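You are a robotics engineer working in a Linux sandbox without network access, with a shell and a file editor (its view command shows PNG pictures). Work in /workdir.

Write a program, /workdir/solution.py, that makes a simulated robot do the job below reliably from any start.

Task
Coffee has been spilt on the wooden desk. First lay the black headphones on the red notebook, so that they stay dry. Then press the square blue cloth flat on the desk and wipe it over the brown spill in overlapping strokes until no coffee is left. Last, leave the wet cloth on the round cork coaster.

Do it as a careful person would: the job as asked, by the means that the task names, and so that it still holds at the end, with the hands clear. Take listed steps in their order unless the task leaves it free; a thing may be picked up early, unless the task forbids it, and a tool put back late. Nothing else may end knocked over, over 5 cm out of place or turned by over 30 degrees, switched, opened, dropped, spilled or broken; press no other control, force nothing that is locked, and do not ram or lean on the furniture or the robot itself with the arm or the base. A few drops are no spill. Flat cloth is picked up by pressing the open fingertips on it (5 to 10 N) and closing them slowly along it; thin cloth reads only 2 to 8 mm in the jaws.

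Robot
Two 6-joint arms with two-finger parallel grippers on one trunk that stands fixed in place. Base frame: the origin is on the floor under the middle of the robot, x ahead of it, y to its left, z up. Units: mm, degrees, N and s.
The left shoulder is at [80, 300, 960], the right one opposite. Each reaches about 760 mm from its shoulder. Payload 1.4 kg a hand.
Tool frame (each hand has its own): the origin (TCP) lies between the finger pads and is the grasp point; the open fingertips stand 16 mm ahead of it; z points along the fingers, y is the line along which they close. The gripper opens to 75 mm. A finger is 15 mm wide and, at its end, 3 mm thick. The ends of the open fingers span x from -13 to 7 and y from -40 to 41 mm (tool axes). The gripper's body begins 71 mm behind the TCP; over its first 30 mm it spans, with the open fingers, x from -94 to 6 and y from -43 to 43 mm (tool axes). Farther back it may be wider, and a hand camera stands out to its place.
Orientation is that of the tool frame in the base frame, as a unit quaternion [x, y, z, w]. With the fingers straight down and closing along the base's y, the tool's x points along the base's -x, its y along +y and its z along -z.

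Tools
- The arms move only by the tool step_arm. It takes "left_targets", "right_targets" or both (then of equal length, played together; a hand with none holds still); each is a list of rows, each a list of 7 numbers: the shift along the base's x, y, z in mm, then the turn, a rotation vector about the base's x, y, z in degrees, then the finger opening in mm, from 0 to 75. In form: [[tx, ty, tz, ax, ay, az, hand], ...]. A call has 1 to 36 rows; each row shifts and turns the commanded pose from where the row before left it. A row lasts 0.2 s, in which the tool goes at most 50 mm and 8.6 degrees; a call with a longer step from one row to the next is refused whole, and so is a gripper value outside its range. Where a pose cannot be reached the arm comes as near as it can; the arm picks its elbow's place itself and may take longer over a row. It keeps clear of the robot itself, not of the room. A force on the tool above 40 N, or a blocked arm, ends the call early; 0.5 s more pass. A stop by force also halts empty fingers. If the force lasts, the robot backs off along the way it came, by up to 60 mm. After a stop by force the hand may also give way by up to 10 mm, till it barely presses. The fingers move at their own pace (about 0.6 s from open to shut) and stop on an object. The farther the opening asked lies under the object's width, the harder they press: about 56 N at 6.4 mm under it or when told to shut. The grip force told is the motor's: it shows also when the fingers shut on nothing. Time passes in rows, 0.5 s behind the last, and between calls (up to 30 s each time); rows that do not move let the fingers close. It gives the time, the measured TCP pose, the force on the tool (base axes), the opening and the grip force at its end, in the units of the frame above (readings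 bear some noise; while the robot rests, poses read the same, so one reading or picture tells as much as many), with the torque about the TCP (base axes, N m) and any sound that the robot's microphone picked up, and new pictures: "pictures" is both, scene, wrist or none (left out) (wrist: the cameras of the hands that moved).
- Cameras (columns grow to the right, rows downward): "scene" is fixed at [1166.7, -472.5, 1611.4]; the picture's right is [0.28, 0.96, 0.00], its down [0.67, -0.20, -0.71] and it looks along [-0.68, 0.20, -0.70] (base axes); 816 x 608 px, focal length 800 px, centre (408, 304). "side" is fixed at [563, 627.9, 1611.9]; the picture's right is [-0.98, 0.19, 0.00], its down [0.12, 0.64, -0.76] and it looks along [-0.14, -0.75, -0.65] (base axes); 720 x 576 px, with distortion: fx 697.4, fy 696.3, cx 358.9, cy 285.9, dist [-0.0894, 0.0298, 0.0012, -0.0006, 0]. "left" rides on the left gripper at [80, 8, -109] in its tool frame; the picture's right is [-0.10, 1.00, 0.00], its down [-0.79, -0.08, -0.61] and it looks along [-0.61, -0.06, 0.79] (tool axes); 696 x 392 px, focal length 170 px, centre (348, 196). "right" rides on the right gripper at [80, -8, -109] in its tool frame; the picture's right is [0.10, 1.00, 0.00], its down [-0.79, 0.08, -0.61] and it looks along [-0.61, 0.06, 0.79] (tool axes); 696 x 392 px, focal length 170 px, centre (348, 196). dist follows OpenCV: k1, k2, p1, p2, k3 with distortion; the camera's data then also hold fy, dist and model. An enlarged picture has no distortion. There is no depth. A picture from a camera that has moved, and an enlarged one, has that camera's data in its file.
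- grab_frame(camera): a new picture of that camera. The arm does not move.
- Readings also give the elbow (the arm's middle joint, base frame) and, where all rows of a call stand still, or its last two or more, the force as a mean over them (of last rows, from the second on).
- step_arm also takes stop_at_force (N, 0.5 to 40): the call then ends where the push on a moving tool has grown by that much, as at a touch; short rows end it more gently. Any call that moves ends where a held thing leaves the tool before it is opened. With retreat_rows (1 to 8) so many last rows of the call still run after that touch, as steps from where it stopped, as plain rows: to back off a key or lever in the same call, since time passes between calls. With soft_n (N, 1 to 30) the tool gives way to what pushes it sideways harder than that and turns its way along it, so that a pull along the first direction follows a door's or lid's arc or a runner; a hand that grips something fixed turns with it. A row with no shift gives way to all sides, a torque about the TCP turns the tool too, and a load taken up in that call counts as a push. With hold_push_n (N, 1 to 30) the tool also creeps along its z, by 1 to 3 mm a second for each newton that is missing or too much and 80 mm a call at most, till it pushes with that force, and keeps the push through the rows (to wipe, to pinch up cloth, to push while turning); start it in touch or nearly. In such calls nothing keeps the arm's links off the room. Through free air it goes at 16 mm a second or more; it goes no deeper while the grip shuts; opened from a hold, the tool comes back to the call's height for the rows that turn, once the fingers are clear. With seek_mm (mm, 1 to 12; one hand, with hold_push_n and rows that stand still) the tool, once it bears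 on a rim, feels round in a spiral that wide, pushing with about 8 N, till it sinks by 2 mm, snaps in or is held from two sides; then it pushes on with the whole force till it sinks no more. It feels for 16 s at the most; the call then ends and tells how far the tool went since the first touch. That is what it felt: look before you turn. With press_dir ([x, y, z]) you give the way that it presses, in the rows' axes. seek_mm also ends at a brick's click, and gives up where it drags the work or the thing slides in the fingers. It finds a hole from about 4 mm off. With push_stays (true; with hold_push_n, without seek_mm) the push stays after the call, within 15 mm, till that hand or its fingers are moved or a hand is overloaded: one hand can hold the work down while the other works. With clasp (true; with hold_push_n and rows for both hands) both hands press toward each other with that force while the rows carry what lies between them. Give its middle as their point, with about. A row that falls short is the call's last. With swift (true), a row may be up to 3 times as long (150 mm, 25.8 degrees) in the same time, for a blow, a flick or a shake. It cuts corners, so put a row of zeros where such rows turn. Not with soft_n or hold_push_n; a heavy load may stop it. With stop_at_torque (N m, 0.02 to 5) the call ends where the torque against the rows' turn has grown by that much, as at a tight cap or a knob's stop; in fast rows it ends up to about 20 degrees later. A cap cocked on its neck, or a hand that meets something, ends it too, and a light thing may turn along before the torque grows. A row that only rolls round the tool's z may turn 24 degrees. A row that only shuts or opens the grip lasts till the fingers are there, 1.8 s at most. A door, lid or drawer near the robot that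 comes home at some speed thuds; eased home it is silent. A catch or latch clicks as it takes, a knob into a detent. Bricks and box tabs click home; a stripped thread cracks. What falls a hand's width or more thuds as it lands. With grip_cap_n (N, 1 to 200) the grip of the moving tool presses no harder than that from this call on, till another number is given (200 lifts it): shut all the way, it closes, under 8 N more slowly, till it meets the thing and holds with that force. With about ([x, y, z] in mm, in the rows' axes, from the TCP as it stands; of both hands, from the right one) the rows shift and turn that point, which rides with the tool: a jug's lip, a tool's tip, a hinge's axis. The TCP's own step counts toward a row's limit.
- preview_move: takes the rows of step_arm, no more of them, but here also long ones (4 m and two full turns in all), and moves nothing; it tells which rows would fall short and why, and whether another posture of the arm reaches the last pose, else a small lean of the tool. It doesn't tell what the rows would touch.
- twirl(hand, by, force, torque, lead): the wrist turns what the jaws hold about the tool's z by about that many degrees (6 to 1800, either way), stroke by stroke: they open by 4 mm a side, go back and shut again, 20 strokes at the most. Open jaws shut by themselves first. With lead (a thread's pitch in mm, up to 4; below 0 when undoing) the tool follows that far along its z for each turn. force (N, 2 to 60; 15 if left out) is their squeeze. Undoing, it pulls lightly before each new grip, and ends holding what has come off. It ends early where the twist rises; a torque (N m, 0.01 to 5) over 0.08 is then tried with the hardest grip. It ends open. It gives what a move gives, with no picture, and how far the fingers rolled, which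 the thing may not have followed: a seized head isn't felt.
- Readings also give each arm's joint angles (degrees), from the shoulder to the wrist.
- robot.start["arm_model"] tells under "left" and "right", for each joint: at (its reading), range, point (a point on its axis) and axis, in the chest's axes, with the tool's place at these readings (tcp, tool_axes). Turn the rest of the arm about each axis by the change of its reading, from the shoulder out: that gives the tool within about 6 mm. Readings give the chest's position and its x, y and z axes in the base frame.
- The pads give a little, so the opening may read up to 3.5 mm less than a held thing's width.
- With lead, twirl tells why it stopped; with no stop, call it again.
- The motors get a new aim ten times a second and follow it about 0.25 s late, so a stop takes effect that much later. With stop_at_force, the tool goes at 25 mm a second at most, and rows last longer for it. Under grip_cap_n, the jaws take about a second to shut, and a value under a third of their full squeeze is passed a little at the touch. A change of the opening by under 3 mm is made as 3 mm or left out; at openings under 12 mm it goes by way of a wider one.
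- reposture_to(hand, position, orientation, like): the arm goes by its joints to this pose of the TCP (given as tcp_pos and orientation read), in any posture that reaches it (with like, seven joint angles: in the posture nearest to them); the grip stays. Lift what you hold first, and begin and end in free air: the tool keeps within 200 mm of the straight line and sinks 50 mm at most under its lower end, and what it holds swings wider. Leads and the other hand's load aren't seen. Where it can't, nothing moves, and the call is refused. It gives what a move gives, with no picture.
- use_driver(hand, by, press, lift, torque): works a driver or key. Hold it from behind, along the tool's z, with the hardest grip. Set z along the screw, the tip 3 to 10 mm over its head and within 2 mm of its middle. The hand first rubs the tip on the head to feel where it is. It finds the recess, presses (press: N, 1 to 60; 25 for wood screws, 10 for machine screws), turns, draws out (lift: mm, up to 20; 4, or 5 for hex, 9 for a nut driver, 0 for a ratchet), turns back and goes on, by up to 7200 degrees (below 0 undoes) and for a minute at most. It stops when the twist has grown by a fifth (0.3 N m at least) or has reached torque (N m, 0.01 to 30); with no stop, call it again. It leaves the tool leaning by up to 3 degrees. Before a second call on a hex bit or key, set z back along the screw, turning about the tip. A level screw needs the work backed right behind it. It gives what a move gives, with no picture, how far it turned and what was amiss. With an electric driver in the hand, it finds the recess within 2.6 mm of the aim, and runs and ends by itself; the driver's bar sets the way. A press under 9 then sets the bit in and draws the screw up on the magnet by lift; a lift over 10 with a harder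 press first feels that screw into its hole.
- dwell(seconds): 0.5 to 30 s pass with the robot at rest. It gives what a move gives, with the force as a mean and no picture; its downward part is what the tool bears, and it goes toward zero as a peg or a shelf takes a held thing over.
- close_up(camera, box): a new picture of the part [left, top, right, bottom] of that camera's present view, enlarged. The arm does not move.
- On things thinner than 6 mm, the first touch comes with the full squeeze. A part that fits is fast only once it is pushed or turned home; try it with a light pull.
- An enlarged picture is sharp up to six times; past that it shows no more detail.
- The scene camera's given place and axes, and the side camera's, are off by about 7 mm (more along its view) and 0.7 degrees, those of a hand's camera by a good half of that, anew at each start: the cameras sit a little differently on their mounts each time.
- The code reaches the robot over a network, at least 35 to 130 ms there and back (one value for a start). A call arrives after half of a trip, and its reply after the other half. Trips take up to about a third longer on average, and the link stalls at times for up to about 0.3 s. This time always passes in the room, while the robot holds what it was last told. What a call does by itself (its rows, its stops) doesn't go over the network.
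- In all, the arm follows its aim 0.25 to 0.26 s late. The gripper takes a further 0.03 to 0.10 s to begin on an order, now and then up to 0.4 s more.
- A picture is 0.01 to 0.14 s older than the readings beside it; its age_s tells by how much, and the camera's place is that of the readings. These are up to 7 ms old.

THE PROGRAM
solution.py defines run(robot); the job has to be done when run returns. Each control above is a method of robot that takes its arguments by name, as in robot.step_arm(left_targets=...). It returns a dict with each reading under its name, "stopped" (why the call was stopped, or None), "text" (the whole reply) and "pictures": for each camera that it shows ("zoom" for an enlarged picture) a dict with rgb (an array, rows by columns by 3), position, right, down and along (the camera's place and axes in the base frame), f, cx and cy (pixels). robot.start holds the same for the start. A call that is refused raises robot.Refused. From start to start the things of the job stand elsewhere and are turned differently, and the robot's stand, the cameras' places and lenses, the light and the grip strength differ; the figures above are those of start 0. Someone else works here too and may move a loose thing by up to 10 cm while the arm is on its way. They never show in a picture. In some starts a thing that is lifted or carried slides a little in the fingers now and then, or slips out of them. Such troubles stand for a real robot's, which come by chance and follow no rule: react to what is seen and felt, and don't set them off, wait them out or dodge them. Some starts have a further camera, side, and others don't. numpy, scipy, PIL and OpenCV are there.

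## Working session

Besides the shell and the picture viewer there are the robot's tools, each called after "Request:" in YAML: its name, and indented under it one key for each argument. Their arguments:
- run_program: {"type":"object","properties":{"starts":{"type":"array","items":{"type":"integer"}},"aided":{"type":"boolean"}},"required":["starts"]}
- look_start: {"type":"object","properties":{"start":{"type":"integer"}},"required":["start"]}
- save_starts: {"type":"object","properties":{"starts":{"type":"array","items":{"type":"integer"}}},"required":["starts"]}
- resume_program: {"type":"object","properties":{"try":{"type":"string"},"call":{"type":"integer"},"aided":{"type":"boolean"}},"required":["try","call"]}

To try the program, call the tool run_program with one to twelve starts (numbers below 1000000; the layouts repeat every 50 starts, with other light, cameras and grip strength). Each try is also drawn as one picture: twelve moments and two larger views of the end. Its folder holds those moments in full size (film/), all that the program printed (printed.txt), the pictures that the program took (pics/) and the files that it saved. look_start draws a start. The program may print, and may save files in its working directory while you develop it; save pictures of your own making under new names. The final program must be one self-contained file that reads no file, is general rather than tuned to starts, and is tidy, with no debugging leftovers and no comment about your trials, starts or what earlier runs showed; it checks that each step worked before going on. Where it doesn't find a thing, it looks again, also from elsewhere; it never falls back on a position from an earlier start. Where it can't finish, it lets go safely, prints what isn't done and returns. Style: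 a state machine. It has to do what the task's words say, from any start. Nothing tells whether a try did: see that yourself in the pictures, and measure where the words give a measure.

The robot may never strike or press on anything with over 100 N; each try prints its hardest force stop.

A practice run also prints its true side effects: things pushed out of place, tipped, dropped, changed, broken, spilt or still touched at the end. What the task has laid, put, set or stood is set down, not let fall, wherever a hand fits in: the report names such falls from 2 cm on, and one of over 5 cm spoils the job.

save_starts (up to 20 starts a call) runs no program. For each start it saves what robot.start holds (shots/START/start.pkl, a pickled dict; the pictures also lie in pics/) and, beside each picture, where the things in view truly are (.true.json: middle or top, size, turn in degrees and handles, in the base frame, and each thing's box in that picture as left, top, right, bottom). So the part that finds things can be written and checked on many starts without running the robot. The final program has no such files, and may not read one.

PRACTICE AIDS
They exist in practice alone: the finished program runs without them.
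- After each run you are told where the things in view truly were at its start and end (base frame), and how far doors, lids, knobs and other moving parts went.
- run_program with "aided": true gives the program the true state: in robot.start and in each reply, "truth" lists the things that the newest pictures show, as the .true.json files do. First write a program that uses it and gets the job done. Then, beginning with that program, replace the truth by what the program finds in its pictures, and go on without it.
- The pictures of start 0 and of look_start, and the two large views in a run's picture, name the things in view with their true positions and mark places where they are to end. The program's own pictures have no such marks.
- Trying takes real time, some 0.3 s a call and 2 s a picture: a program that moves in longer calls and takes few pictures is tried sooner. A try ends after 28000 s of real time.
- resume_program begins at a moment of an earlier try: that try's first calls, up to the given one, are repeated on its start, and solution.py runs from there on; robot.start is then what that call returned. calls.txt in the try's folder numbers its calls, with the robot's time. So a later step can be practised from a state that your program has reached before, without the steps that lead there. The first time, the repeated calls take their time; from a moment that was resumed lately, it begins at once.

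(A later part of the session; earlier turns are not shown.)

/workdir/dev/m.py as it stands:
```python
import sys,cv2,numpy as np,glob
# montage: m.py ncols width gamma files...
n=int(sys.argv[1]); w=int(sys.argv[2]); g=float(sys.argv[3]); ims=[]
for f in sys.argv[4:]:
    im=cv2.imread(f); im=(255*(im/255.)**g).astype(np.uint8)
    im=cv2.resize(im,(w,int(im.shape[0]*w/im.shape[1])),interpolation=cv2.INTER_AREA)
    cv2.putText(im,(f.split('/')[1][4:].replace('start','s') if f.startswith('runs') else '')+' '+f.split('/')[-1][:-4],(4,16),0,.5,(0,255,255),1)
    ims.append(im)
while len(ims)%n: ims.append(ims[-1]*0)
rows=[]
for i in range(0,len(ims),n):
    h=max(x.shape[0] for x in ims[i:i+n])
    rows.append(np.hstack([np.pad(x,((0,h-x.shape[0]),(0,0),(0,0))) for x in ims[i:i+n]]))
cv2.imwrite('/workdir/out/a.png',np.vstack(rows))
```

Request:
run_program:
  starts: [0,1,3,8,10,14,18,20,22,25,26,29]
  aided: true

```text
start 0: the program ran to its end; ended at 12 s after 10 calls; force stops 0; side effects: none; picture: runs/007_start0/film.png
truly, at the start (base frame, mm): headphones middle [721.0, -445.0, 862.0], turned -90.0 degrees; notebook middle [651.0, -230.0, 826.0], turned 101.0 degrees; cleaning cloth middle [423.0, 98.0, 821.0], its own corners [[313.0, 198.0, 821.0], [326.0, -9.0, 821.0], [525.0, 1.0, 821.0], [512.0, 208.0, 822.0]], 100% lying open; coaster middle [505.0, -412.0, 823.0], turned -52.0 degrees; usb stick middle [586.0, 215.0, 824.0], turned -78.0 degrees; usb stick middle [581.0, 170.0, 824.0], turned -90.0 degrees; memory card middle [585.0, 100.0, 825.0], turned -96.0 degrees; memory card middle [585.0, 60.0, 825.0], turned -89.0 degrees; card tray middle [585.0, 60.0, 825.0], turned -90.0 degrees; pen middle [655.0, 150.0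, 825.0], turned -83.0 degrees; spare windscreen middle [705.0, 260.0, 868.0], turned -90.0 degrees; memory card middle [585.0, 20.0, 825.0], turned -82.0 degrees
truly, at the end (base frame, mm): headphones middle [721.0, -445.0, 862.0], turned -90.0 degrees; notebook middle [651.0, -230.0, 826.0], turned 101.0 degrees; cleaning cloth middle [423.0, 98.0, 821.0], its own corners [[313.0, 198.0, 821.0], [326.0, -9.0, 821.0], [525.0, 1.0, 821.0], [512.0, 208.0, 822.0]], 100% lying open; coaster middle [505.0, -412.0, 823.0], turned -52.0 degrees; ctrl key middle [654.0, -655.0, 826.0], slid to -0.0 (shut 0.0, open 2.0); shift key middle [673.0, -665.0, 827.0], slid to -0.0 (shut 0.0, open 2.0); caps key middle [691.0, -660.0, 828.0], slid to -0.0 (shut 0.0, open 2.0); fn key middle [654.0, -676.0, 826.0], slid to -0.0 (shut 0.0, open 2.0); tab key middle [710.0, -658.0, 828.0], slid to -0.0 (shut 0.0, open 2.0); tick key middle [728.0, -653.0, 829.0], slid to -0.0 (shut 0.0, open 2.0); letter a key middle [691.0, -686.0, 828.0], slid to -0.0 (shut 0.0, open 2.0); alt key middle [654.0, -698.0, 826.0], slid to -0.0 (shut 0.0, open 2.0); esc key middle [747.0, -658.0, 830.0], slid to -0.0 (shut 0.0, open 2.0); letter z key middle [672.0, -695.0, 827.0], slid to -0.0 (shut 0.0, open 2.0); letter q key middle [710.0, -681.0, 828.0], slid to -0.0 (shut 0.0, open 2.0); one key middle [728.0, -672.0, 829.0], slid to -0.0 (shut 0.0, open 2.0)
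truly, parts that move: microphone turns from 0 (shut) to 25 (open) degrees: 0 at the start, 0 to 0 on the way, 0 at the end; ctrl key slides from 0 (shut) to 2 (open) mm: -0 at the start, -0 to -0 on the way, -0 at the end; fn key slides from 0 (shut) to 2 (open) mm: -0 at the start, -0 to -0 on the way, -0 at the end; shift key slides from 0 (shut) to 2 (open) mm: -0 at the start, -0 to -0 on the way, -0 at the end; caps key slides from 0 (shut) to 2 (open) mm: -0 at the start, -0 to -0 on the way, -0 at the end; tab key slides from 0 (shut) to 2 (open) mm: -0 at the start, -0 to -0 on the way, -0 at the end; tick key slides from 0 (shut) to 2 (open) mm: -0 at the start, -0 to -0 on the way, -0 at the end; letter a key slides from 0 (shut) to 2 (open) mm: -0 at the start, -0 to -0 on the way, -0 at the end
tilt 22 16
[1.55632484 1.71917327 6.55345309]

start 1: the program ran to its end; ended at 12 s after 10 calls; force stops 0; side effects: none; picture: runs/007_start1/film.png
truly, at the start (base frame, mm): headphones middle [721.0, -445.0, 862.0], turned -90.0 degrees; notebook middle [689.0, -161.0, 826.0], turned 4.0 degrees; cleaning cloth middle [423.0, 98.0, 821.0], its own corners [[313.0, 198.0, 821.0], [326.0, -9.0, 821.0], [525.0, 1.0, 821.0], [512.0, 208.0, 822.0]], 100% lying open; coaster middle [527.0, -488.0, 823.0], turned -125.0 degrees; usb stick middle [586.0, 215.0, 824.0], turned -78.0 degrees; usb stick middle [581.0, 170.0, 824.0], turned -90.0 degrees; memory card middle [585.0, 100.0, 825.0], turned -96.0 degrees; memory card middle [585.0, 60.0, 825.0], turned -89.0 degrees; card tray middle [585.0, 60.0, 825.0], turned -90.0 degrees; pen middle [655.0, 150.0, 825.0], turned -83.0 degrees; spare windscreen middle [705.0, 260.0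, 868.0], turned -90.0 degrees; memory card middle [585.0, 20.0, 825.0], turned -82.0 degrees
truly, at the end (base frame, mm): headphones middle [721.0, -445.0, 862.0], turned -90.0 degrees; notebook middle [689.0, -161.0, 826.0], turned 4.0 degrees; cleaning cloth middle [423.0, 98.0, 821.0], its own corners [[313.0, 198.0, 821.0], [326.0, -9.0, 821.0], [525.0, 1.0, 821.0], [512.0, 208.0, 822.0]], 100% lying open; coaster middle [527.0, -488.0, 823.0], turned -125.0 degrees; ctrl key middle [654.0, -655.0, 826.0], slid to -0.0 (shut 0.0, open 2.0); shift key middle [673.0, -665.0, 827.0], slid to -0.0 (shut 0.0, open 2.0); caps key middle [691.0, -660.0, 828.0], slid to -0.0 (shut 0.0, open 2.0); fn key middle [654.0, -676.0, 826.0], slid to -0.0 (shut 0.0, open 2.0); tab key middle [710.0, -658.0, 828.0], slid to -0.0 (shut 0.0, open 2.0); tick key middle [728.0, -653.0, 829.0], slid to -0.0 (shut 0.0, open 2.0); letter a key middle [691.0, -686.0, 828.0], slid to -0.0 (shut 0.0, open 2.0); esc key middle [747.0, -658.0, 830.0], slid to -0.0 (shut 0.0, open 2.0); alt key middle [654.0, -698.0, 826.0], slid to -0.0 (shut 0.0, open 2.0); letter q key middle [710.0, -681.0, 828.0], slid to -0.0 (shut 0.0, open 2.0); one key middle [728.0, -672.0, 829.0], slid to -0.0 (shut 0.0, open 2.0); letter z key middle [672.0, -695.0, 827.0], slid to -0.0 (shut 0.0, open 2.0)
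truly, parts that move: microphone turns from 0 (shut) to 25 (open) degrees: 0 at the start, 0 to 0 on the way, 0 at the end; ctrl key slides from 0 (shut) to 2 (open) mm: -0 at the start, -0 to -0 on the way, -0 at the end; fn key slides from 0 (shut) to 2 (open) mm: -0 at the start, -0 to -0 on the way, -0 at the end; shift key slides from 0 (shut) to 2 (open) mm: -0 at the start, -0 to -0 on the way, -0 at the end; caps key slides from 0 (shut) to 2 (open) mm: -0 at the start, -0 to -0 on the way, -0 at the end; tab key slides from 0 (shut) to 2 (open) mm: -0 at the start, -0 to -0 on the way, -0 at the end; tick key slides from 0 (shut) to 2 (open) mm: -0 at the start, -0 to -0 on the way, -0 at the end; letter a key slides from 0 (shut) to 2 (open) mm: -0 at the start, -0 to -0 on the way, -0 at the end
tilt 22 16
[-0.74367516  3.71917327 -0.24654691]

start 3: the program ran to its end; ended at 12 s after 10 calls; force stops 0; side effects: none; picture: runs/007_start3/film.png
truly, at the start (base frame, mm): headphones middle [721.0, -395.0, 862.0], turned -90.0 degrees; notebook middle [686.0, -125.0, 826.0], turned 85.0 degrees; cleaning cloth middle [423.0, 148.0, 821.0], its own corners [[313.0, 248.0, 821.0], [326.0, 41.0, 821.0], [525.0, 51.0, 821.0], [512.0, 258.0, 822.0]], 100% lying open; coaster middle [449.0, -310.0, 823.0], turned 99.0 degrees; usb stick middle [586.0, 265.0, 824.0], turned -78.0 degrees; usb stick middle [581.0, 220.0, 824.0], turned -90.0 degrees; memory card middle [585.0, 150.0, 825.0], turned -96.0 degrees; memory card middle [585.0, 110.0, 825.0], turned -89.0 degrees; card tray middle [585.0, 110.0, 825.0], turned -90.0 degrees; memory card middle [585.0, 70.0, 825.0], turned -82.0 degrees; pen middle [655.0, 200.0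, 825.0], turned -83.0 degrees; foam windscreen middle [482.0, -735.0, 1249.0], turned -162.0 degrees; microphone middle [518.0, -736.0, 1200.0], turned to 0.0 degrees (shut 0.0, open 25.0); spare windscreen middle [705.0, 310.0, 868.0], turned -90.0 degrees
truly, at the end (base frame, mm): headphones middle [721.0, -395.0, 862.0], turned -90.0 degrees; notebook middle [686.0, -125.0, 826.0], turned 85.0 degrees; cleaning cloth middle [423.0, 148.0, 821.0], its own corners [[313.0, 248.0, 821.0], [326.0, 41.0, 821.0], [525.0, 51.0, 821.0], [512.0, 258.0, 822.0]], 100% lying open; coaster middle [449.0, -310.0, 823.0], turned 99.0 degrees; ctrl key middle [654.0, -605.0, 826.0], slid to -0.0 (shut 0.0, open 2.0); shift key middle [673.0, -615.0, 827.0], slid to -0.0 (shut 0.0, open 2.0); caps key middle [691.0, -610.0, 828.0], slid to -0.0 (shut 0.0, open 2.0); fn key middle [654.0, -626.0, 826.0], slid to -0.0 (shut 0.0, open 2.0); tab key middle [710.0, -608.0, 828.0], slid to -0.0 (shut 0.0, open 2.0); tick key middle [728.0, -603.0, 829.0], slid to -0.0 (shut 0.0, open 2.0); esc key middle [747.0, -608.0, 830.0], slid to -0.0 (shut 0.0, open 2.0); letter a key middle [691.0, -636.0, 828.0], slid to -0.0 (shut 0.0, open 2.0); alt key middle [654.0, -648.0, 826.0], slid to -0.0 (shut 0.0, open 2.0); one key middle [728.0, -622.0, 829.0], slid to -0.0 (shut 0.0, open 2.0); letter q key middle [710.0, -631.0, 828.0], slid to -0.0 (shut 0.0, open 2.0); letter z key middle [672.0, -645.0, 827.0], slid to -0.0 (shut 0.0, open 2.0)
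truly, parts that move: microphone turns from 0 (shut) to 25 (open) degrees: 0 at the start, 0 to 0 on the way, 0 at the end; ctrl key slides from 0 (shut) to 2 (open) mm: -0 at the start, -0 to -0 on the way, -0 at the end; fn key slides from 0 (shut) to 2 (open) mm: -0 at the start, -0 to -0 on the way, -0 at the end; shift key slides from 0 (shut) to 2 (open) mm: -0 at the start, -0 to -0 on the way, -0 at the end; alt key slides from 0 (shut) to 2 (open) mm: -0 at the start, -0 to -0 on the way, -0 at the end; caps key slides from 0 (shut) to 2 (open) mm: -0 at the start, -0 to -0 on the way, -0 at the end; letter z key slides from 0 (shut) to 2 (open) mm: -0 at the start, -0 to -0 on the way, -0 at the end; tab key slides from 0 (shut) to 2 (open) mm: -0 at the start, -0 to -0 on the way, -0 at the end
tilt 18 16
[1.62653567 0.5884586  3.10491353]

start 8: the program ran to its end; ended at 12 s after 10 calls; force stops 0; side effects: none; picture: runs/007_start8/film.png
truly, at the start (base frame, mm): headphones middle [671.0, -495.0, 862.0], turned -90.0 degrees; notebook middle [609.0, -229.0, 826.0], turned 76.0 degrees; cleaning cloth middle [373.0, 48.0, 821.0], its own corners [[263.0, 148.0, 821.0], [276.0, -59.0, 821.0], [475.0, -48.0, 821.0], [462.0, 158.0, 822.0]], 100% lying open; coaster middle [284.0, -519.0, 823.0], turned -146.0 degrees; usb stick middle [535.0, 165.0, 824.0], turned -78.0 degrees; usb stick middle [531.0, 120.0, 824.0], turned -90.0 degrees; spare windscreen middle [655.0, 210.0, 868.0], turned -90.0 degrees; memory card middle [535.0, 50.0, 825.0], turned -96.0 degrees; pen middle [605.0, 100.0, 825.0], turned -83.0 degrees; memory card middle [535.0, 10.0, 825.0], turned -89.0 degrees; card tray middle [535.0, 10.0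, 825.0], turned -90.0 degrees; rechargeable cell middle [675.0, 142.0, 831.0], turned -90.0 degrees; memory card middle [535.0, -30.0, 825.0], turned -82.0 degrees
truly, at the end (base frame, mm): headphones middle [671.0, -495.0, 862.0], turned -90.0 degrees; notebook middle [609.0, -229.0, 826.0], turned 76.0 degrees; cleaning cloth middle [373.0, 48.0, 821.0], its own corners [[263.0, 148.0, 821.0], [276.0, -59.0, 821.0], [475.0, -48.0, 821.0], [462.0, 158.0, 822.0]], 100% lying open; coaster middle [284.0, -519.0, 823.0], turned -146.0 degrees; ctrl key middle [604.0, -705.0, 826.0], slid to -0.0 (shut 0.0, open 2.0); shift key middle [623.0, -714.0, 827.0], slid to -0.0 (shut 0.0, open 2.0); caps key middle [641.0, -710.0, 828.0], slid to -0.0 (shut 0.0, open 2.0); tab key middle [660.0, -708.0, 828.0], slid to -0.0 (shut 0.0, open 2.0); fn key middle [604.0, -726.0, 826.0], slid to -0.0 (shut 0.0, open 2.0); tick key middle [679.0, -703.0, 829.0], slid to -0.0 (shut 0.0, open 2.0); esc key middle [697.0, -708.0, 830.0], slid to -0.0 (shut 0.0, open 2.0); letter a key middle [641.0, -736.0, 828.0], slid to -0.0 (shut 0.0, open 2.0); one key middle [678.0, -722.0, 829.0], slid to -0.0 (shut 0.0, open 2.0); alt key middle [604.0, -748.0, 826.0], slid to -0.0 (shut 0.0, open 2.0); letter q key middle [660.0, -731.0, 828.0], slid to -0.0 (shut 0.0, open 2.0); letter z key middle [623.0, -745.0, 827.0], slid to -0.0 (shut 0.0, open 2.0)
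truly, parts that move: microphone turns from 0 (shut) to 25 (open) degrees: 0 at the start, 0 to 0 on the way, 0 at the end; ctrl key slides from 0 (shut) to 2 (open) mm: -0 at the start, -0 to -0 on the way, -0 at the end; shift key slides from 0 (shut) to 2 (open) mm: -0 at the start, -0 to -0 on the way, -0 at the end; caps key slides from 0 (shut) to 2 (open) mm: -0 at the start, -0 to -0 on the way, -0 at the end; tab key slides from 0 (shut) to 2 (open) mm: -0 at the start, -0 to -0 on the way, -0 at the end; fn key slides from 0 (shut) to 2 (open) mm: -0 at the start, -0 to -0 on the way, -0 at the end; tick key slides from 0 (shut) to 2 (open) mm: -0 at the start, -0 to -0 on the way, -0 at the end; esc key slides from 0 (shut) to 2 (open) mm: -0 at the start, -0 to -0 on the way, -0 at the end
tilt 16 8
[0.89996923 0.51554563 1.98644737]

start 10: the program ran to its end; ended at 11 s after 10 calls; force stops 0; side effects: none; picture: runs/007_start10/film.png
truly, at the start (base frame, mm): headphones middle [671.0, -445.0, 862.0], turned -90.0 degrees; notebook middle [592.0, -206.0, 826.0], turned -20.0 degrees; cleaning cloth middle [373.0, 98.0, 821.0], its own corners [[263.0, 198.0, 821.0], [276.0, -9.0, 821.0], [475.0, 1.0, 821.0], [462.0, 208.0, 822.0]], 100% lying open; coaster middle [292.0, -469.0, 823.0], turned 172.0 degrees; usb stick middle [536.0, 215.0, 824.0], turned -78.0 degrees; usb stick middle [531.0, 170.0, 824.0], turned -90.0 degrees; memory card middle [535.0, 100.0, 825.0], turned -96.0 degrees; spare windscreen middle [655.0, 260.0, 868.0], turned -90.0 degrees; memory card middle [535.0, 60.0, 825.0], turned -89.0 degrees; pen middle [605.0, 150.0, 825.0], turned -83.0 degrees; card tray middle [535.0, 60.0, 825.0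], turned -90.0 degrees; memory card middle [535.0, 20.0, 825.0], turned -82.0 degrees; rechargeable cell middle [675.0, 192.0, 831.0], turned -90.0 degrees; rechargeable cell middle [675.0, 162.0, 831.0], turned -90.0 degrees; cell tray middle [675.0, 145.0, 827.0], turned -90.0 degrees; rechargeable cell middle [675.0, 132.0, 831.0], turned -90.0 degrees
truly, at the end (base frame, mm): headphones middle [671.0, -445.0, 862.0], turned -90.0 degrees; notebook middle [592.0, -206.0, 826.0], turned -20.0 degrees; cleaning cloth middle [373.0, 98.0, 821.0], its own corners [[263.0, 198.0, 821.0], [276.0, -9.0, 821.0], [475.0, 1.0, 821.0], [462.0, 208.0, 822.0]], 100% lying open; coaster middle [292.0, -469.0, 823.0], turned 172.0 degrees; ctrl key middle [604.0, -655.0, 826.0], slid to -0.0 (shut 0.0, open 2.0); shift key middle [623.0, -665.0, 827.0], slid to -0.0 (shut 0.0, open 2.0); caps key middle [641.0, -660.0, 828.0], slid to -0.0 (shut 0.0, open 2.0); tab key middle [660.0, -658.0, 828.0], slid to -0.0 (shut 0.0, open 2.0); fn key middle [604.0, -676.0, 826.0], slid to -0.0 (shut 0.0, open 2.0); tick key middle [678.0, -653.0, 829.0], slid to -0.0 (shut 0.0, open 2.0); esc key middle [697.0, -658.0, 830.0], slid to -0.0 (shut 0.0, open 2.0); letter a key middle [641.0, -686.0, 828.0], slid to -0.0 (shut 0.0, open 2.0); one key middle [678.0, -672.0, 829.0], slid to -0.0 (shut 0.0, open 2.0); letter q key middle [660.0, -681.0, 828.0], slid to -0.0 (shut 0.0, open 2.0); alt key middle [604.0, -698.0, 826.0], slid to -0.0 (shut 0.0, open 2.0); letter z key middle [622.0, -695.0, 827.0], slid to -0.0 (shut 0.0, open 2.0)
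truly, parts that move: microphone turns from 0 (shut) to 25 (open) degrees: 0 at the start, 0 to 0 on the way, 0 at the end; ctrl key slides from 0 (shut) to 2 (open) mm: -0 at the start, -0 to -0 on the way, -0 at the end; fn key slides from 0 (shut) to 2 (open) mm: -0 at the start, -0 to -0 on the way, -0 at the end; shift key slides from 0 (shut) to 2 (open) mm: -0 at the start, -0 to -0 on the way, -0 at the end; alt key slides from 0 (shut) to 2 (open) mm: -0 at the start, -0 to -0 on the way, -0 at the end; caps key slides from 0 (shut) to 2 (open) mm: -0 at the start, -0 to -0 on the way, -0 at the end; tab key slides from 0 (shut) to 2 (open) mm: -0 at the start, -0 to -0 on the way, -0 at the end; tick key slides from 0 (shut) to 2 (open) mm: -0 at the start, -0 to -0 on the way, -0 at the end
tilt 12 6
[-0.28825039  2.22873069  2.86671593]

start 14: the program ran to its end; ended at 11 s after 10 calls; force stops 0; side effects: none; picture: runs/007_start14/film.png
truly, at the start (base frame, mm): headphones middle [671.0, -395.0, 862.0], turned -90.0 degrees; notebook middle [645.0, -109.0, 826.0], turned -89.0 degrees; cleaning cloth middle [373.0, 148.0, 821.0], its own corners [[263.0, 248.0, 821.0], [276.0, 41.0, 821.0], [475.0, 51.0, 821.0], [462.0, 258.0, 822.0]], 100% lying open; coaster middle [299.0, -512.0, 823.0], turned -110.0 degrees; usb stick middle [536.0, 265.0, 824.0], turned -78.0 degrees; usb stick middle [531.0, 220.0, 824.0], turned -90.0 degrees; memory card middle [535.0, 150.0, 825.0], turned -96.0 degrees; memory card middle [535.0, 110.0, 825.0], turned -89.0 degrees; card tray middle [535.0, 110.0, 825.0], turned -90.0 degrees; pen middle [605.0, 200.0, 825.0], turned -83.0 degrees; spare windscreen middle [655.0, 310.0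, 868.0], turned -90.0 degrees; memory card middle [535.0, 70.0, 825.0], turned -82.0 degrees; rechargeable cell middle [675.0, 242.0, 831.0], turned -90.0 degrees; rechargeable cell middle [675.0, 212.0, 831.0], turned -90.0 degrees; rechargeable cell middle [675.0, 182.0, 831.0], turned -90.0 degrees; cell tray middle [675.0, 195.0, 827.0], turned -90.0 degrees
truly, at the end (base frame, mm): headphones middle [671.0, -395.0, 862.0], turned -90.0 degrees; notebook middle [645.0, -109.0, 826.0], turned -89.0 degrees; cleaning cloth middle [373.0, 148.0, 821.0], its own corners [[263.0, 248.0, 821.0], [276.0, 41.0, 821.0], [475.0, 51.0, 821.0], [462.0, 258.0, 822.0]], 100% lying open; coaster middle [299.0, -512.0, 823.0], turned -110.0 degrees; ctrl key middle [604.0, -605.0, 826.0], slid to -0.0 (shut 0.0, open 2.0); shift key middle [623.0, -615.0, 827.0], slid to -0.0 (shut 0.0, open 2.0); caps key middle [641.0, -610.0, 828.0], slid to -0.0 (shut 0.0, open 2.0); tab key middle [660.0, -608.0, 828.0], slid to -0.0 (shut 0.0, open 2.0); fn key middle [604.0, -626.0, 826.0], slid to -0.0 (shut 0.0, open 2.0); tick key middle [678.0, -603.0, 829.0], slid to -0.0 (shut 0.0, open 2.0); esc key middle [697.0, -608.0, 830.0], slid to -0.0 (shut 0.0, open 2.0); letter a key middle [641.0, -636.0, 828.0], slid to -0.0 (shut 0.0, open 2.0); one key middle [678.0, -622.0, 829.0], slid to -0.0 (shut 0.0, open 2.0); letter q key middle [660.0, -631.0, 828.0], slid to -0.0 (shut 0.0, open 2.0); alt key middle [604.0, -648.0, 826.0], slid to -0.0 (shut 0.0, open 2.0); letter z key middle [622.0, -645.0, 827.0], slid to -0.0 (shut 0.0, open 2.0)
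truly, parts that move: microphone turns from 0 (shut) to 25 (open) degrees: 0 at the start, 0 to 0 on the way, 0 at the end; ctrl key slides from 0 (shut) to 2 (open) mm: -0 at the start, -0 to -0 on the way, -0 at the end; fn key slides from 0 (shut) to 2 (open) mm: -0 at the start, -0 to -0 on the way, -0 at the end; shift key slides from 0 (shut) to 2 (open) mm: -0 at the start, -0 to -0 on the way, -0 at the end; alt key slides from 0 (shut) to 2 (open) mm: -0 at the start, -0 to -0 on the way, -0 at the end; caps key slides from 0 (shut) to 2 (open) mm: -0 at the start, -0 to -0 on the way, -0 at the end; letter z key slides from 0 (shut) to 2 (open) mm: -0 at the start, -0 to -0 on the way, -0 at the end; letter a key slides from 0 (shut) to 2 (open) mm: -0 at the start, -0 to -0 on the way, -0 at the end
tilt 8 4
[-7.38224039  6.22779192  3.67587381]

start 18: the program ran to its end; ended at 12 s after 10 calls; force stops 0; side effects: none; picture: runs/007_start18/film.png
truly, at the start (base frame, mm): headphones middle [721.0, -395.0, 862.0], turned -90.0 degrees; notebook middle [664.0, -105.0, 826.0], turned 40.0 degrees; cleaning cloth middle [423.0, 148.0, 821.0], its own corners [[313.0, 248.0, 821.0], [326.0, 41.0, 821.0], [525.0, 51.0, 821.0], [512.0, 258.0, 822.0]], 100% lying open; coaster middle [356.0, -341.0, 823.0], turned -122.0 degrees; memory card middle [585.0, 70.0, 825.0], turned -82.0 degrees; memory card middle [585.0, 110.0, 825.0], turned -89.0 degrees; card tray middle [585.0, 110.0, 825.0], turned -90.0 degrees; memory card middle [585.0, 150.0, 825.0], turned -96.0 degrees; usb stick middle [581.0, 220.0, 824.0], turned -90.0 degrees; foam windscreen middle [482.0, -735.0, 1249.0], turned -162.0 degrees; microphone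 middle [518.0, -736.0, 1200.0], turned to 0.0 degrees (shut 0.0, open 25.0); usb stick middle [586.0, 265.0, 824.0], turned -78.0 degrees
truly, at the end (base frame, mm): headphones middle [721.0, -395.0, 862.0], turned -90.0 degrees; notebook middle [664.0, -105.0, 826.0], turned 40.0 degrees; cleaning cloth middle [423.0, 148.0, 821.0], its own corners [[313.0, 248.0, 821.0], [326.0, 41.0, 821.0], [525.0, 51.0, 821.0], [512.0, 258.0, 822.0]], 100% lying open; coaster middle [356.0, -341.0, 823.0], turned -122.0 degrees; ctrl key middle [654.0, -605.0, 826.0], slid to -0.0 (shut 0.0, open 2.0); shift key middle [673.0, -615.0, 827.0], slid to -0.0 (shut 0.0, open 2.0); caps key middle [691.0, -610.0, 828.0], slid to -0.0 (shut 0.0, open 2.0); fn key middle [654.0, -626.0, 826.0], slid to -0.0 (shut 0.0, open 2.0); tab key middle [710.0, -608.0, 828.0], slid to -0.0 (shut 0.0, open 2.0); tick key middle [728.0, -603.0, 829.0], slid to -0.0 (shut 0.0, open 2.0); esc key middle [747.0, -608.0, 830.0], slid to -0.0 (shut 0.0, open 2.0); letter a key middle [691.0, -636.0, 828.0], slid to -0.0 (shut 0.0, open 2.0); alt key middle [654.0, -648.0, 826.0], slid to -0.0 (shut 0.0, open 2.0); one key middle [728.0, -622.0, 829.0], slid to -0.0 (shut 0.0, open 2.0); letter q key middle [710.0, -631.0, 828.0], slid to -0.0 (shut 0.0, open 2.0); letter z key middle [672.0, -645.0, 827.0], slid to -0.0 (shut 0.0, open 2.0)
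truly, parts that move: microphone turns from 0 (shut) to 25 (open) degrees: 0 at the start, 0 to 0 on the way, 0 at the end; ctrl key slides from 0 (shut) to 2 (open) mm: -0 at the start, -0 to -0 on the way, -0 at the end; fn key slides from 0 (shut) to 2 (open) mm: -0 at the start, -0 to -0 on the way, -0 at the end; shift key slides from 0 (shut) to 2 (open) mm: -0 at the start, -0 to -0 on the way, -0 at the end; alt key slides from 0 (shut) to 2 (open) mm: -0 at the start, -0 to -0 on the way, -0 at the end; caps key slides from 0 (shut) to 2 (open) mm: -0 at the start, -0 to -0 on the way, -0 at the end; tab key slides from 0 (shut) to 2 (open) mm: -0 at the start, -0 to -0 on the way, -0 at the end; tick key slides from 0 (shut) to 2 (open) mm: -0 at the start, -0 to -0 on the way, -0 at the end
tilt 18 16
[3.12653567 0.2884586  0.40491353]

start 20: the program ran to its end; ended at 12 s after 10 calls; force stops 0; side effects: none; picture: runs/007_start20/film.png
truly, at the start (base frame, mm): headphones middle [721.0, -395.0, 862.0], turned -90.0 degrees; notebook middle [689.0, -145.0, 826.0], turned 119.0 degrees; cleaning cloth middle [423.0, 148.0, 821.0], its own corners [[313.0, 248.0, 821.0], [326.0, 41.0, 821.0], [525.0, 52.0, 821.0], [512.0, 258.0, 822.0]], 100% lying open; coaster middle [325.0, -442.0, 823.0], turned 74.0 degrees; memory card middle [585.0, 70.0, 825.0], turned -82.0 degrees; memory card middle [585.0, 110.0, 825.0], turned -89.0 degrees; card tray middle [585.0, 110.0, 825.0], turned -90.0 degrees; memory card middle [585.0, 150.0, 825.0], turned -96.0 degrees; usb stick middle [581.0, 220.0, 824.0], turned -90.0 degrees; usb stick middle [585.0, 265.0, 824.0], turned -78.0 degrees
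truly, at the end (base frame, mm): headphones middle [721.0, -395.0, 862.0], turned -90.0 degrees; notebook middle [689.0, -145.0, 826.0], turned 119.0 degrees; cleaning cloth middle [423.0, 148.0, 821.0], its own corners [[313.0, 248.0, 821.0], [326.0, 41.0, 821.0], [525.0, 52.0, 821.0], [512.0, 258.0, 822.0]], 100% lying open; coaster middle [325.0, -442.0, 823.0], turned 74.0 degrees; ctrl key middle [654.0, -605.0, 826.0], slid to -0.0 (shut 0.0, open 2.0); shift key middle [673.0, -614.0, 827.0], slid to -0.0 (shut 0.0, open 2.0); caps key middle [691.0, -610.0, 828.0], slid to -0.0 (shut 0.0, open 2.0); fn key middle [654.0, -626.0, 826.0], slid to -0.0 (shut 0.0, open 2.0); tab key middle [710.0, -608.0, 828.0], slid to -0.0 (shut 0.0, open 2.0); tick key middle [729.0, -603.0, 829.0], slid to -0.0 (shut 0.0, open 2.0); esc key middle [747.0, -608.0, 830.0], slid to -0.0 (shut 0.0, open 2.0); letter a key middle [691.0, -636.0, 828.0], slid to -0.0 (shut 0.0, open 2.0); alt key middle [654.0, -648.0, 826.0], slid to -0.0 (shut 0.0, open 2.0); one key middle [728.0, -622.0, 829.0], slid to -0.0 (shut 0.0, open 2.0); letter q key middle [710.0, -631.0, 828.0], slid to -0.0 (shut 0.0, open 2.0); letter z key middle [673.0, -645.0, 827.0], slid to -0.0 (shut 0.0, open 2.0)
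truly, parts that move: microphone turns from 0 (shut) to 25 (open) degrees: 0 at the start, 0 to 0 on the way, 0 at the end; ctrl key slides from 0 (shut) to 2 (open) mm: -0 at the start, -0 to -0 on the way, -0 at the end; fn key slides from 0 (shut) to 2 (open) mm: -0 at the start, -0 to -0 on the way, -0 at the end; shift key slides from 0 (shut) to 2 (open) mm: -0 at the start, -0 to -0 on the way, -0 at the end; alt key slides from 0 (shut) to 2 (open) mm: -0 at the start, -0 to -0 on the way, -0 at the end; caps key slides from 0 (shut) to 2 (open) mm: -0 at the start, -0 to -0 on the way, -0 at the end; tab key slides from 0 (shut) to 2 (open) mm: -0 at the start, -0 to -0 on the way, -0 at the end; tick key slides from 0 (shut) to 2 (open) mm: -0 at the start, -0 to -0 on the way, -0 at the end
tilt 18 16
[-0.37346433  1.4884586   1.30491353]

start 22: the program ran to its end; ended at 12 s after 10 calls; force stops 0; side effects: none; picture: runs/007_start22/film.png
truly, at the start (base frame, mm): headphones middle [671.0, -495.0, 862.0], turned -90.0 degrees; notebook middle [640.0, -232.0, 826.0], turned 46.0 degrees; cleaning cloth middle [373.0, 48.0, 821.0], its own corners [[263.0, 148.0, 821.0], [276.0, -59.0, 821.0], [475.0, -49.0, 821.0], [462.0, 158.0, 822.0]], 100% lying open; coaster middle [390.0, -629.0, 823.0], turned -99.0 degrees; usb stick middle [536.0, 165.0, 824.0], turned -78.0 degrees; usb stick middle [531.0, 120.0, 824.0], turned -90.0 degrees; spare windscreen middle [655.0, 210.0, 868.0], turned -90.0 degrees; memory card middle [535.0, 50.0, 825.0], turned -96.0 degrees; pen middle [605.0, 100.0, 825.0], turned -83.0 degrees; memory card middle [535.0, 10.0, 825.0], turned -89.0 degrees; card tray middle [535.0, 10.0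, 825.0], turned -90.0 degrees; memory card middle [535.0, -30.0, 825.0], turned -82.0 degrees; rechargeable cell middle [675.0, 142.0, 831.0], turned -90.0 degrees
truly, at the end (base frame, mm): headphones middle [671.0, -495.0, 862.0], turned -90.0 degrees; notebook middle [640.0, -232.0, 826.0], turned 46.0 degrees; cleaning cloth middle [373.0, 48.0, 821.0], its own corners [[263.0, 148.0, 821.0], [276.0, -59.0, 821.0], [475.0, -49.0, 821.0], [462.0, 158.0, 822.0]], 100% lying open; coaster middle [390.0, -629.0, 823.0], turned -99.0 degrees; ctrl key middle [604.0, -705.0, 826.0], slid to -0.0 (shut 0.0, open 2.0); shift key middle [623.0, -715.0, 827.0], slid to -0.0 (shut 0.0, open 2.0); caps key middle [641.0, -710.0, 828.0], slid to -0.0 (shut 0.0, open 2.0); fn key middle [604.0, -726.0, 826.0], slid to -0.0 (shut 0.0, open 2.0); tab key middle [660.0, -708.0, 828.0], slid to -0.0 (shut 0.0, open 2.0); tick key middle [678.0, -703.0, 829.0], slid to -0.0 (shut 0.0, open 2.0); esc key middle [697.0, -708.0, 830.0], slid to -0.0 (shut 0.0, open 2.0); letter a key middle [641.0, -736.0, 828.0], slid to -0.0 (shut 0.0, open 2.0); alt key middle [604.0, -748.0, 826.0], slid to -0.0 (shut 0.0, open 2.0); one key middle [678.0, -722.0, 829.0], slid to -0.0 (shut 0.0, open 2.0); letter q key middle [660.0, -731.0, 828.0], slid to -0.0 (shut 0.0, open 2.0); letter z key middle [622.0, -745.0, 827.0], slid to -0.0 (shut 0.0, open 2.0)
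truly, parts that move: ctrl key slides from 0 (shut) to 2 (open) mm: -0 at the start, -0 to -0 on the way, -0 at the end; shift key slides from 0 (shut) to 2 (open) mm: -0 at the start, -0 to -0 on the way, -0 at the end; caps key slides from 0 (shut) to 2 (open) mm: -0 at the start, -0 to -0 on the way, -0 at the end; fn key slides from 0 (shut) to 2 (open) mm: -0 at the start, -0 to -0 on the way, -0 at the end; tab key slides from 0 (shut) to 2 (open) mm: -0 at the start, -0 to -0 on the way, -0 at the end; tick key slides from 0 (shut) to 2 (open) mm: -0 at the start, -0 to -0 on the way, -0 at the end; esc key slides from 0 (shut) to 2 (open) mm: -0 at the start, -0 to -0 on the way, -0 at the end; letter a key slides from 0 (shut) to 2 (open) mm: -0 at the start, -0 to -0 on the way, -0 at the end
tilt 16 8
[-1.30003077  0.61554563  1.48644737]

start 25: the program ran to its end; ended at 12 s after 10 calls; force stops 0; side effects: none; picture: runs/007_start25/film.png
truly, at the start (base frame, mm): headphones middle [721.0, -395.0, 862.0], turned -90.0 degrees; notebook middle [676.0, -89.0, 826.0], turned -70.0 degrees; cleaning cloth middle [423.0, 148.0, 821.0], its own corners [[313.0, 248.0, 821.0], [326.0, 41.0, 821.0], [525.0, 51.0, 821.0], [512.0, 258.0, 822.0]], 100% lying open; coaster middle [392.0, -323.0, 823.0], turned 61.0 degrees; memory card middle [585.0, 70.0, 825.0], turned -82.0 degrees; memory card middle [585.0, 110.0, 825.0], turned -89.0 degrees; card tray middle [585.0, 110.0, 825.0], turned -90.0 degrees; memory card middle [585.0, 150.0, 825.0], turned -96.0 degrees; usb stick middle [581.0, 220.0, 824.0], turned -90.0 degrees; microphone middle [518.0, -736.0, 1200.0], turned to 0.0 degrees (shut 0.0, open 25.0); foam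 windscreen middle [482.0, -735.0, 1249.0], turned -162.0 degrees; usb stick middle [586.0, 265.0, 824.0], turned -78.0 degrees
truly, at the end (base frame, mm): headphones middle [721.0, -395.0, 862.0], turned -90.0 degrees; notebook middle [676.0, -89.0, 826.0], turned -70.0 degrees; cleaning cloth middle [423.0, 148.0, 821.0], its own corners [[313.0, 248.0, 821.0], [326.0, 41.0, 821.0], [525.0, 51.0, 821.0], [512.0, 258.0, 822.0]], 100% lying open; coaster middle [392.0, -323.0, 823.0], turned 61.0 degrees; ctrl key middle [654.0, -605.0, 826.0], slid to -0.0 (shut 0.0, open 2.0); shift key middle [673.0, -615.0, 827.0], slid to -0.0 (shut 0.0, open 2.0); caps key middle [691.0, -610.0, 828.0], slid to -0.0 (shut 0.0, open 2.0); fn key middle [654.0, -626.0, 826.0], slid to -0.0 (shut 0.0, open 2.0); tab key middle [710.0, -608.0, 828.0], slid to -0.0 (shut 0.0, open 2.0); tick key middle [728.0, -603.0, 829.0], slid to -0.0 (shut 0.0, open 2.0); alt key middle [654.0, -648.0, 826.0], slid to -0.0 (shut 0.0, open 2.0); letter a key middle [691.0, -636.0, 828.0], slid to -0.0 (shut 0.0, open 2.0); letter z key middle [672.0, -645.0, 827.0], slid to -0.0 (shut 0.0, open 2.0); esc key middle [747.0, -608.0, 830.0], slid to -0.0 (shut 0.0, open 2.0); letter q key middle [710.0, -631.0, 828.0], slid to -0.0 (shut 0.0, open 2.0); one key middle [728.0, -622.0, 829.0], slid to -0.0 (shut 0.0, open 2.0)
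truly, parts that move: microphone turns from 0 (shut) to 25 (open) degrees: 0 at the start, 0 to 0 on the way, 0 at the end; ctrl key slides from 0 (shut) to 2 (open) mm: -0 at the start, -0 to -0 on the way, -0 at the end; fn key slides from 0 (shut) to 2 (open) mm: -0 at the start, -0 to -0 on the way, -0 at the end; alt key slides from 0 (shut) to 2 (open) mm: -0 at the start, -0 to -0 on the way, -0 at the end; shift key slides from 0 (shut) to 2 (open) mm: -0 at the start, -0 to -0 on the way, -0 at the end; caps key slides from 0 (shut) to 2 (open) mm: -0 at the start, -0 to -0 on the way, -0 at the end; tab key slides from 0 (shut) to 2 (open) mm: -0 at the start, -0 to -0 on the way, -0 at the end; tick key slides from 0 (shut) to 2 (open) mm: -0 at the start, -0 to -0 on the way, -0 at the end
tilt 18 16
[-8.17346433  2.2884586  -0.99508647]

start 26: the program ran to its end; ended at 11 s after 10 calls; force stops 0; side effects: none; picture: runs/007_start26/film.png
truly, at the start (base frame, mm): headphones middle [671.0, -495.0, 862.0], turned -90.0 degrees; notebook middle [603.0, -288.0, 826.0], turned 84.0 degrees; cleaning cloth middle [373.0, 48.0, 821.0], its own corners [[263.0, 148.0, 821.0], [276.0, -59.0, 821.0], [475.0, -48.0, 821.0], [462.0, 158.0, 822.0]], 100% lying open; coaster middle [396.0, -593.0, 823.0], turned -163.0 degrees; usb stick middle [535.0, 165.0, 824.0], turned -78.0 degrees; usb stick middle [531.0, 120.0, 824.0], turned -90.0 degrees; spare windscreen middle [655.0, 210.0, 868.0], turned -90.0 degrees; memory card middle [535.0, 50.0, 825.0], turned -96.0 degrees; pen middle [605.0, 100.0, 825.0], turned -83.0 degrees; memory card middle [535.0, 10.0, 825.0], turned -89.0 degrees; card tray middle [535.0, 10.0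, 825.0], turned -90.0 degrees; rechargeable cell middle [675.0, 142.0, 831.0], turned -90.0 degrees; memory card middle [535.0, -30.0, 825.0], turned -82.0 degrees
truly, at the end (base frame, mm): headphones middle [671.0, -495.0, 862.0], turned -90.0 degrees; notebook middle [603.0, -288.0, 826.0], turned 84.0 degrees; cleaning cloth middle [373.0, 48.0, 821.0], its own corners [[263.0, 148.0, 821.0], [276.0, -59.0, 821.0], [475.0, -48.0, 821.0], [462.0, 158.0, 822.0]], 100% lying open; coaster middle [396.0, -593.0, 823.0], turned -163.0 degrees; ctrl key middle [604.0, -705.0, 826.0], slid to -0.0 (shut 0.0, open 2.0); shift key middle [623.0, -714.0, 827.0], slid to -0.0 (shut 0.0, open 2.0); caps key middle [641.0, -710.0, 828.0], slid to -0.0 (shut 0.0, open 2.0); tab key middle [660.0, -708.0, 828.0], slid to -0.0 (shut 0.0, open 2.0); fn key middle [604.0, -726.0, 826.0], slid to -0.0 (shut 0.0, open 2.0); tick key middle [679.0, -703.0, 829.0], slid to -0.0 (shut 0.0, open 2.0); esc key middle [697.0, -708.0, 830.0], slid to -0.0 (shut 0.0, open 2.0); letter a key middle [641.0, -736.0, 828.0], slid to -0.0 (shut 0.0, open 2.0); alt key middle [604.0, -748.0, 826.0], slid to -0.0 (shut 0.0, open 2.0); one key middle [678.0, -722.0, 829.0], slid to -0.0 (shut 0.0, open 2.0); letter q key middle [660.0, -731.0, 828.0], slid to -0.0 (shut 0.0, open 2.0); letter z key middle [623.0, -745.0, 827.0], slid to -0.0 (shut 0.0, open 2.0)
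truly, parts that move: microphone turns from 0 (shut) to 25 (open) degrees: 0 at the start, 0 to 0 on the way, 0 at the end; ctrl key slides from 0 (shut) to 2 (open) mm: -0 at the start, -0 to -0 on the way, -0 at the end; shift key slides from 0 (shut) to 2 (open) mm: -0 at the start, -0 to -0 on the way, -0 at the end; caps key slides from 0 (shut) to 2 (open) mm: -0 at the start, -0 to -0 on the way, -0 at the end; tab key slides from 0 (shut) to 2 (open) mm: -0 at the start, -0 to -0 on the way, -0 at the end; fn key slides from 0 (shut) to 2 (open) mm: -0 at the start, -0 to -0 on the way, -0 at the end; tick key slides from 0 (shut) to 2 (open) mm: -0 at the start, -0 to -0 on the way, -0 at the end; esc key slides from 0 (shut) to 2 (open) mm: -0 at the start, -0 to -0 on the way, -0 at the end
tilt 16 8
[2.29996923 0.21554563 4.98644737]

start 29: the program ran to its end; ended at 12 s after 10 calls; force stops 0; side effects: none; picture: runs/007_start29/film.png
truly, at the start (base frame, mm): headphones middle [721.0, -445.0, 862.0], turned -90.0 degrees; notebook middle [641.0, -195.0, 826.0], turned -11.0 degrees; cleaning cloth middle [423.0, 98.0, 821.0], its own corners [[313.0, 198.0, 821.0], [326.0, -9.0, 821.0], [525.0, 1.0, 821.0], [512.0, 208.0, 822.0]], 100% lying open; coaster middle [394.0, -365.0, 823.0], turned -9.0 degrees; usb stick middle [586.0, 215.0, 824.0], turned -78.0 degrees; usb stick middle [581.0, 170.0, 824.0], turned -90.0 degrees; memory card middle [585.0, 100.0, 825.0], turned -96.0 degrees; memory card middle [585.0, 60.0, 825.0], turned -89.0 degrees; card tray middle [585.0, 60.0, 825.0], turned -90.0 degrees; pen middle [655.0, 150.0, 825.0], turned -83.0 degrees; spare windscreen middle [705.0, 260.0, 868.0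], turned -90.0 degrees; memory card middle [585.0, 20.0, 825.0], turned -82.0 degrees
truly, at the end (base frame, mm): headphones middle [721.0, -445.0, 862.0], turned -90.0 degrees; notebook middle [641.0, -195.0, 826.0], turned -11.0 degrees; cleaning cloth middle [423.0, 98.0, 821.0], its own corners [[313.0, 198.0, 821.0], [326.0, -9.0, 821.0], [525.0, 1.0, 821.0], [512.0, 208.0, 822.0]], 100% lying open; coaster middle [394.0, -365.0, 823.0], turned -9.0 degrees; ctrl key middle [654.0, -655.0, 826.0], slid to -0.0 (shut 0.0, open 2.0); shift key middle [673.0, -665.0, 827.0], slid to -0.0 (shut 0.0, open 2.0); caps key middle [691.0, -660.0, 828.0], slid to -0.0 (shut 0.0, open 2.0); fn key middle [654.0, -676.0, 826.0], slid to -0.0 (shut 0.0, open 2.0); tab key middle [710.0, -658.0, 828.0], slid to -0.0 (shut 0.0, open 2.0); tick key middle [728.0, -653.0, 829.0], slid to -0.0 (shut 0.0, open 2.0); letter a key middle [691.0, -686.0, 828.0], slid to -0.0 (shut 0.0, open 2.0); alt key middle [654.0, -698.0, 826.0], slid to -0.0 (shut 0.0, open 2.0); esc key middle [747.0, -658.0, 830.0], slid to -0.0 (shut 0.0, open 2.0); letter z key middle [672.0, -695.0, 827.0], slid to -0.0 (shut 0.0, open 2.0); letter q key middle [710.0, -681.0, 828.0], slid to -0.0 (shut 0.0, open 2.0); one key middle [728.0, -672.0, 829.0], slid to -0.0 (shut 0.0, open 2.0)
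truly, parts that move: microphone turns from 0 (shut) to 25 (open) degrees: 0 at the start, 0 to 0 on the way, 0 at the end; ctrl key slides from 0 (shut) to 2 (open) mm: -0 at the start, -0 to -0 on the way, -0 at the end; shift key slides from 0 (shut) to 2 (open) mm: -0 at the start, -0 to -0 on the way, -0 at the end; caps key slides from 0 (shut) to 2 (open) mm: -0 at the start, -0 to -0 on the way, -0 at the end; fn key slides from 0 (shut) to 2 (open) mm: -0 at the start, -0 to -0 on the way, -0 at the end; tab key slides from 0 (shut) to 2 (open) mm: -0 at the start, -0 to -0 on the way, -0 at the end; tick key slides from 0 (shut) to 2 (open) mm: -0 at the start, -0 to -0 on the way, -0 at the end; letter a key slides from 0 (shut) to 2 (open) mm: -0 at the start, -0 to -0 on the way, -0 at the end
tilt 22 16
[ 0.75632484 -0.78082673 -2.44654691]
```

```bash
cd /workdir; ls runs/007_start0/pics | grep png | tr '\n' ' '; python dev/m.py 4 500 0.9 $(for s in 8 29; do ls runs/007_start$s/pics/*.png | grep -v 000_ | grep -v 009_scene; done)
```

```text
000_left.png 000_right.png 000_scene.png 000_side.png 002_scene.png 003_zoom.png 004_zoom.png 005_right.png 006_zoom.png 007_right.png 007_scene.png 008_right.png 010_right.png 010_scene.png 
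```

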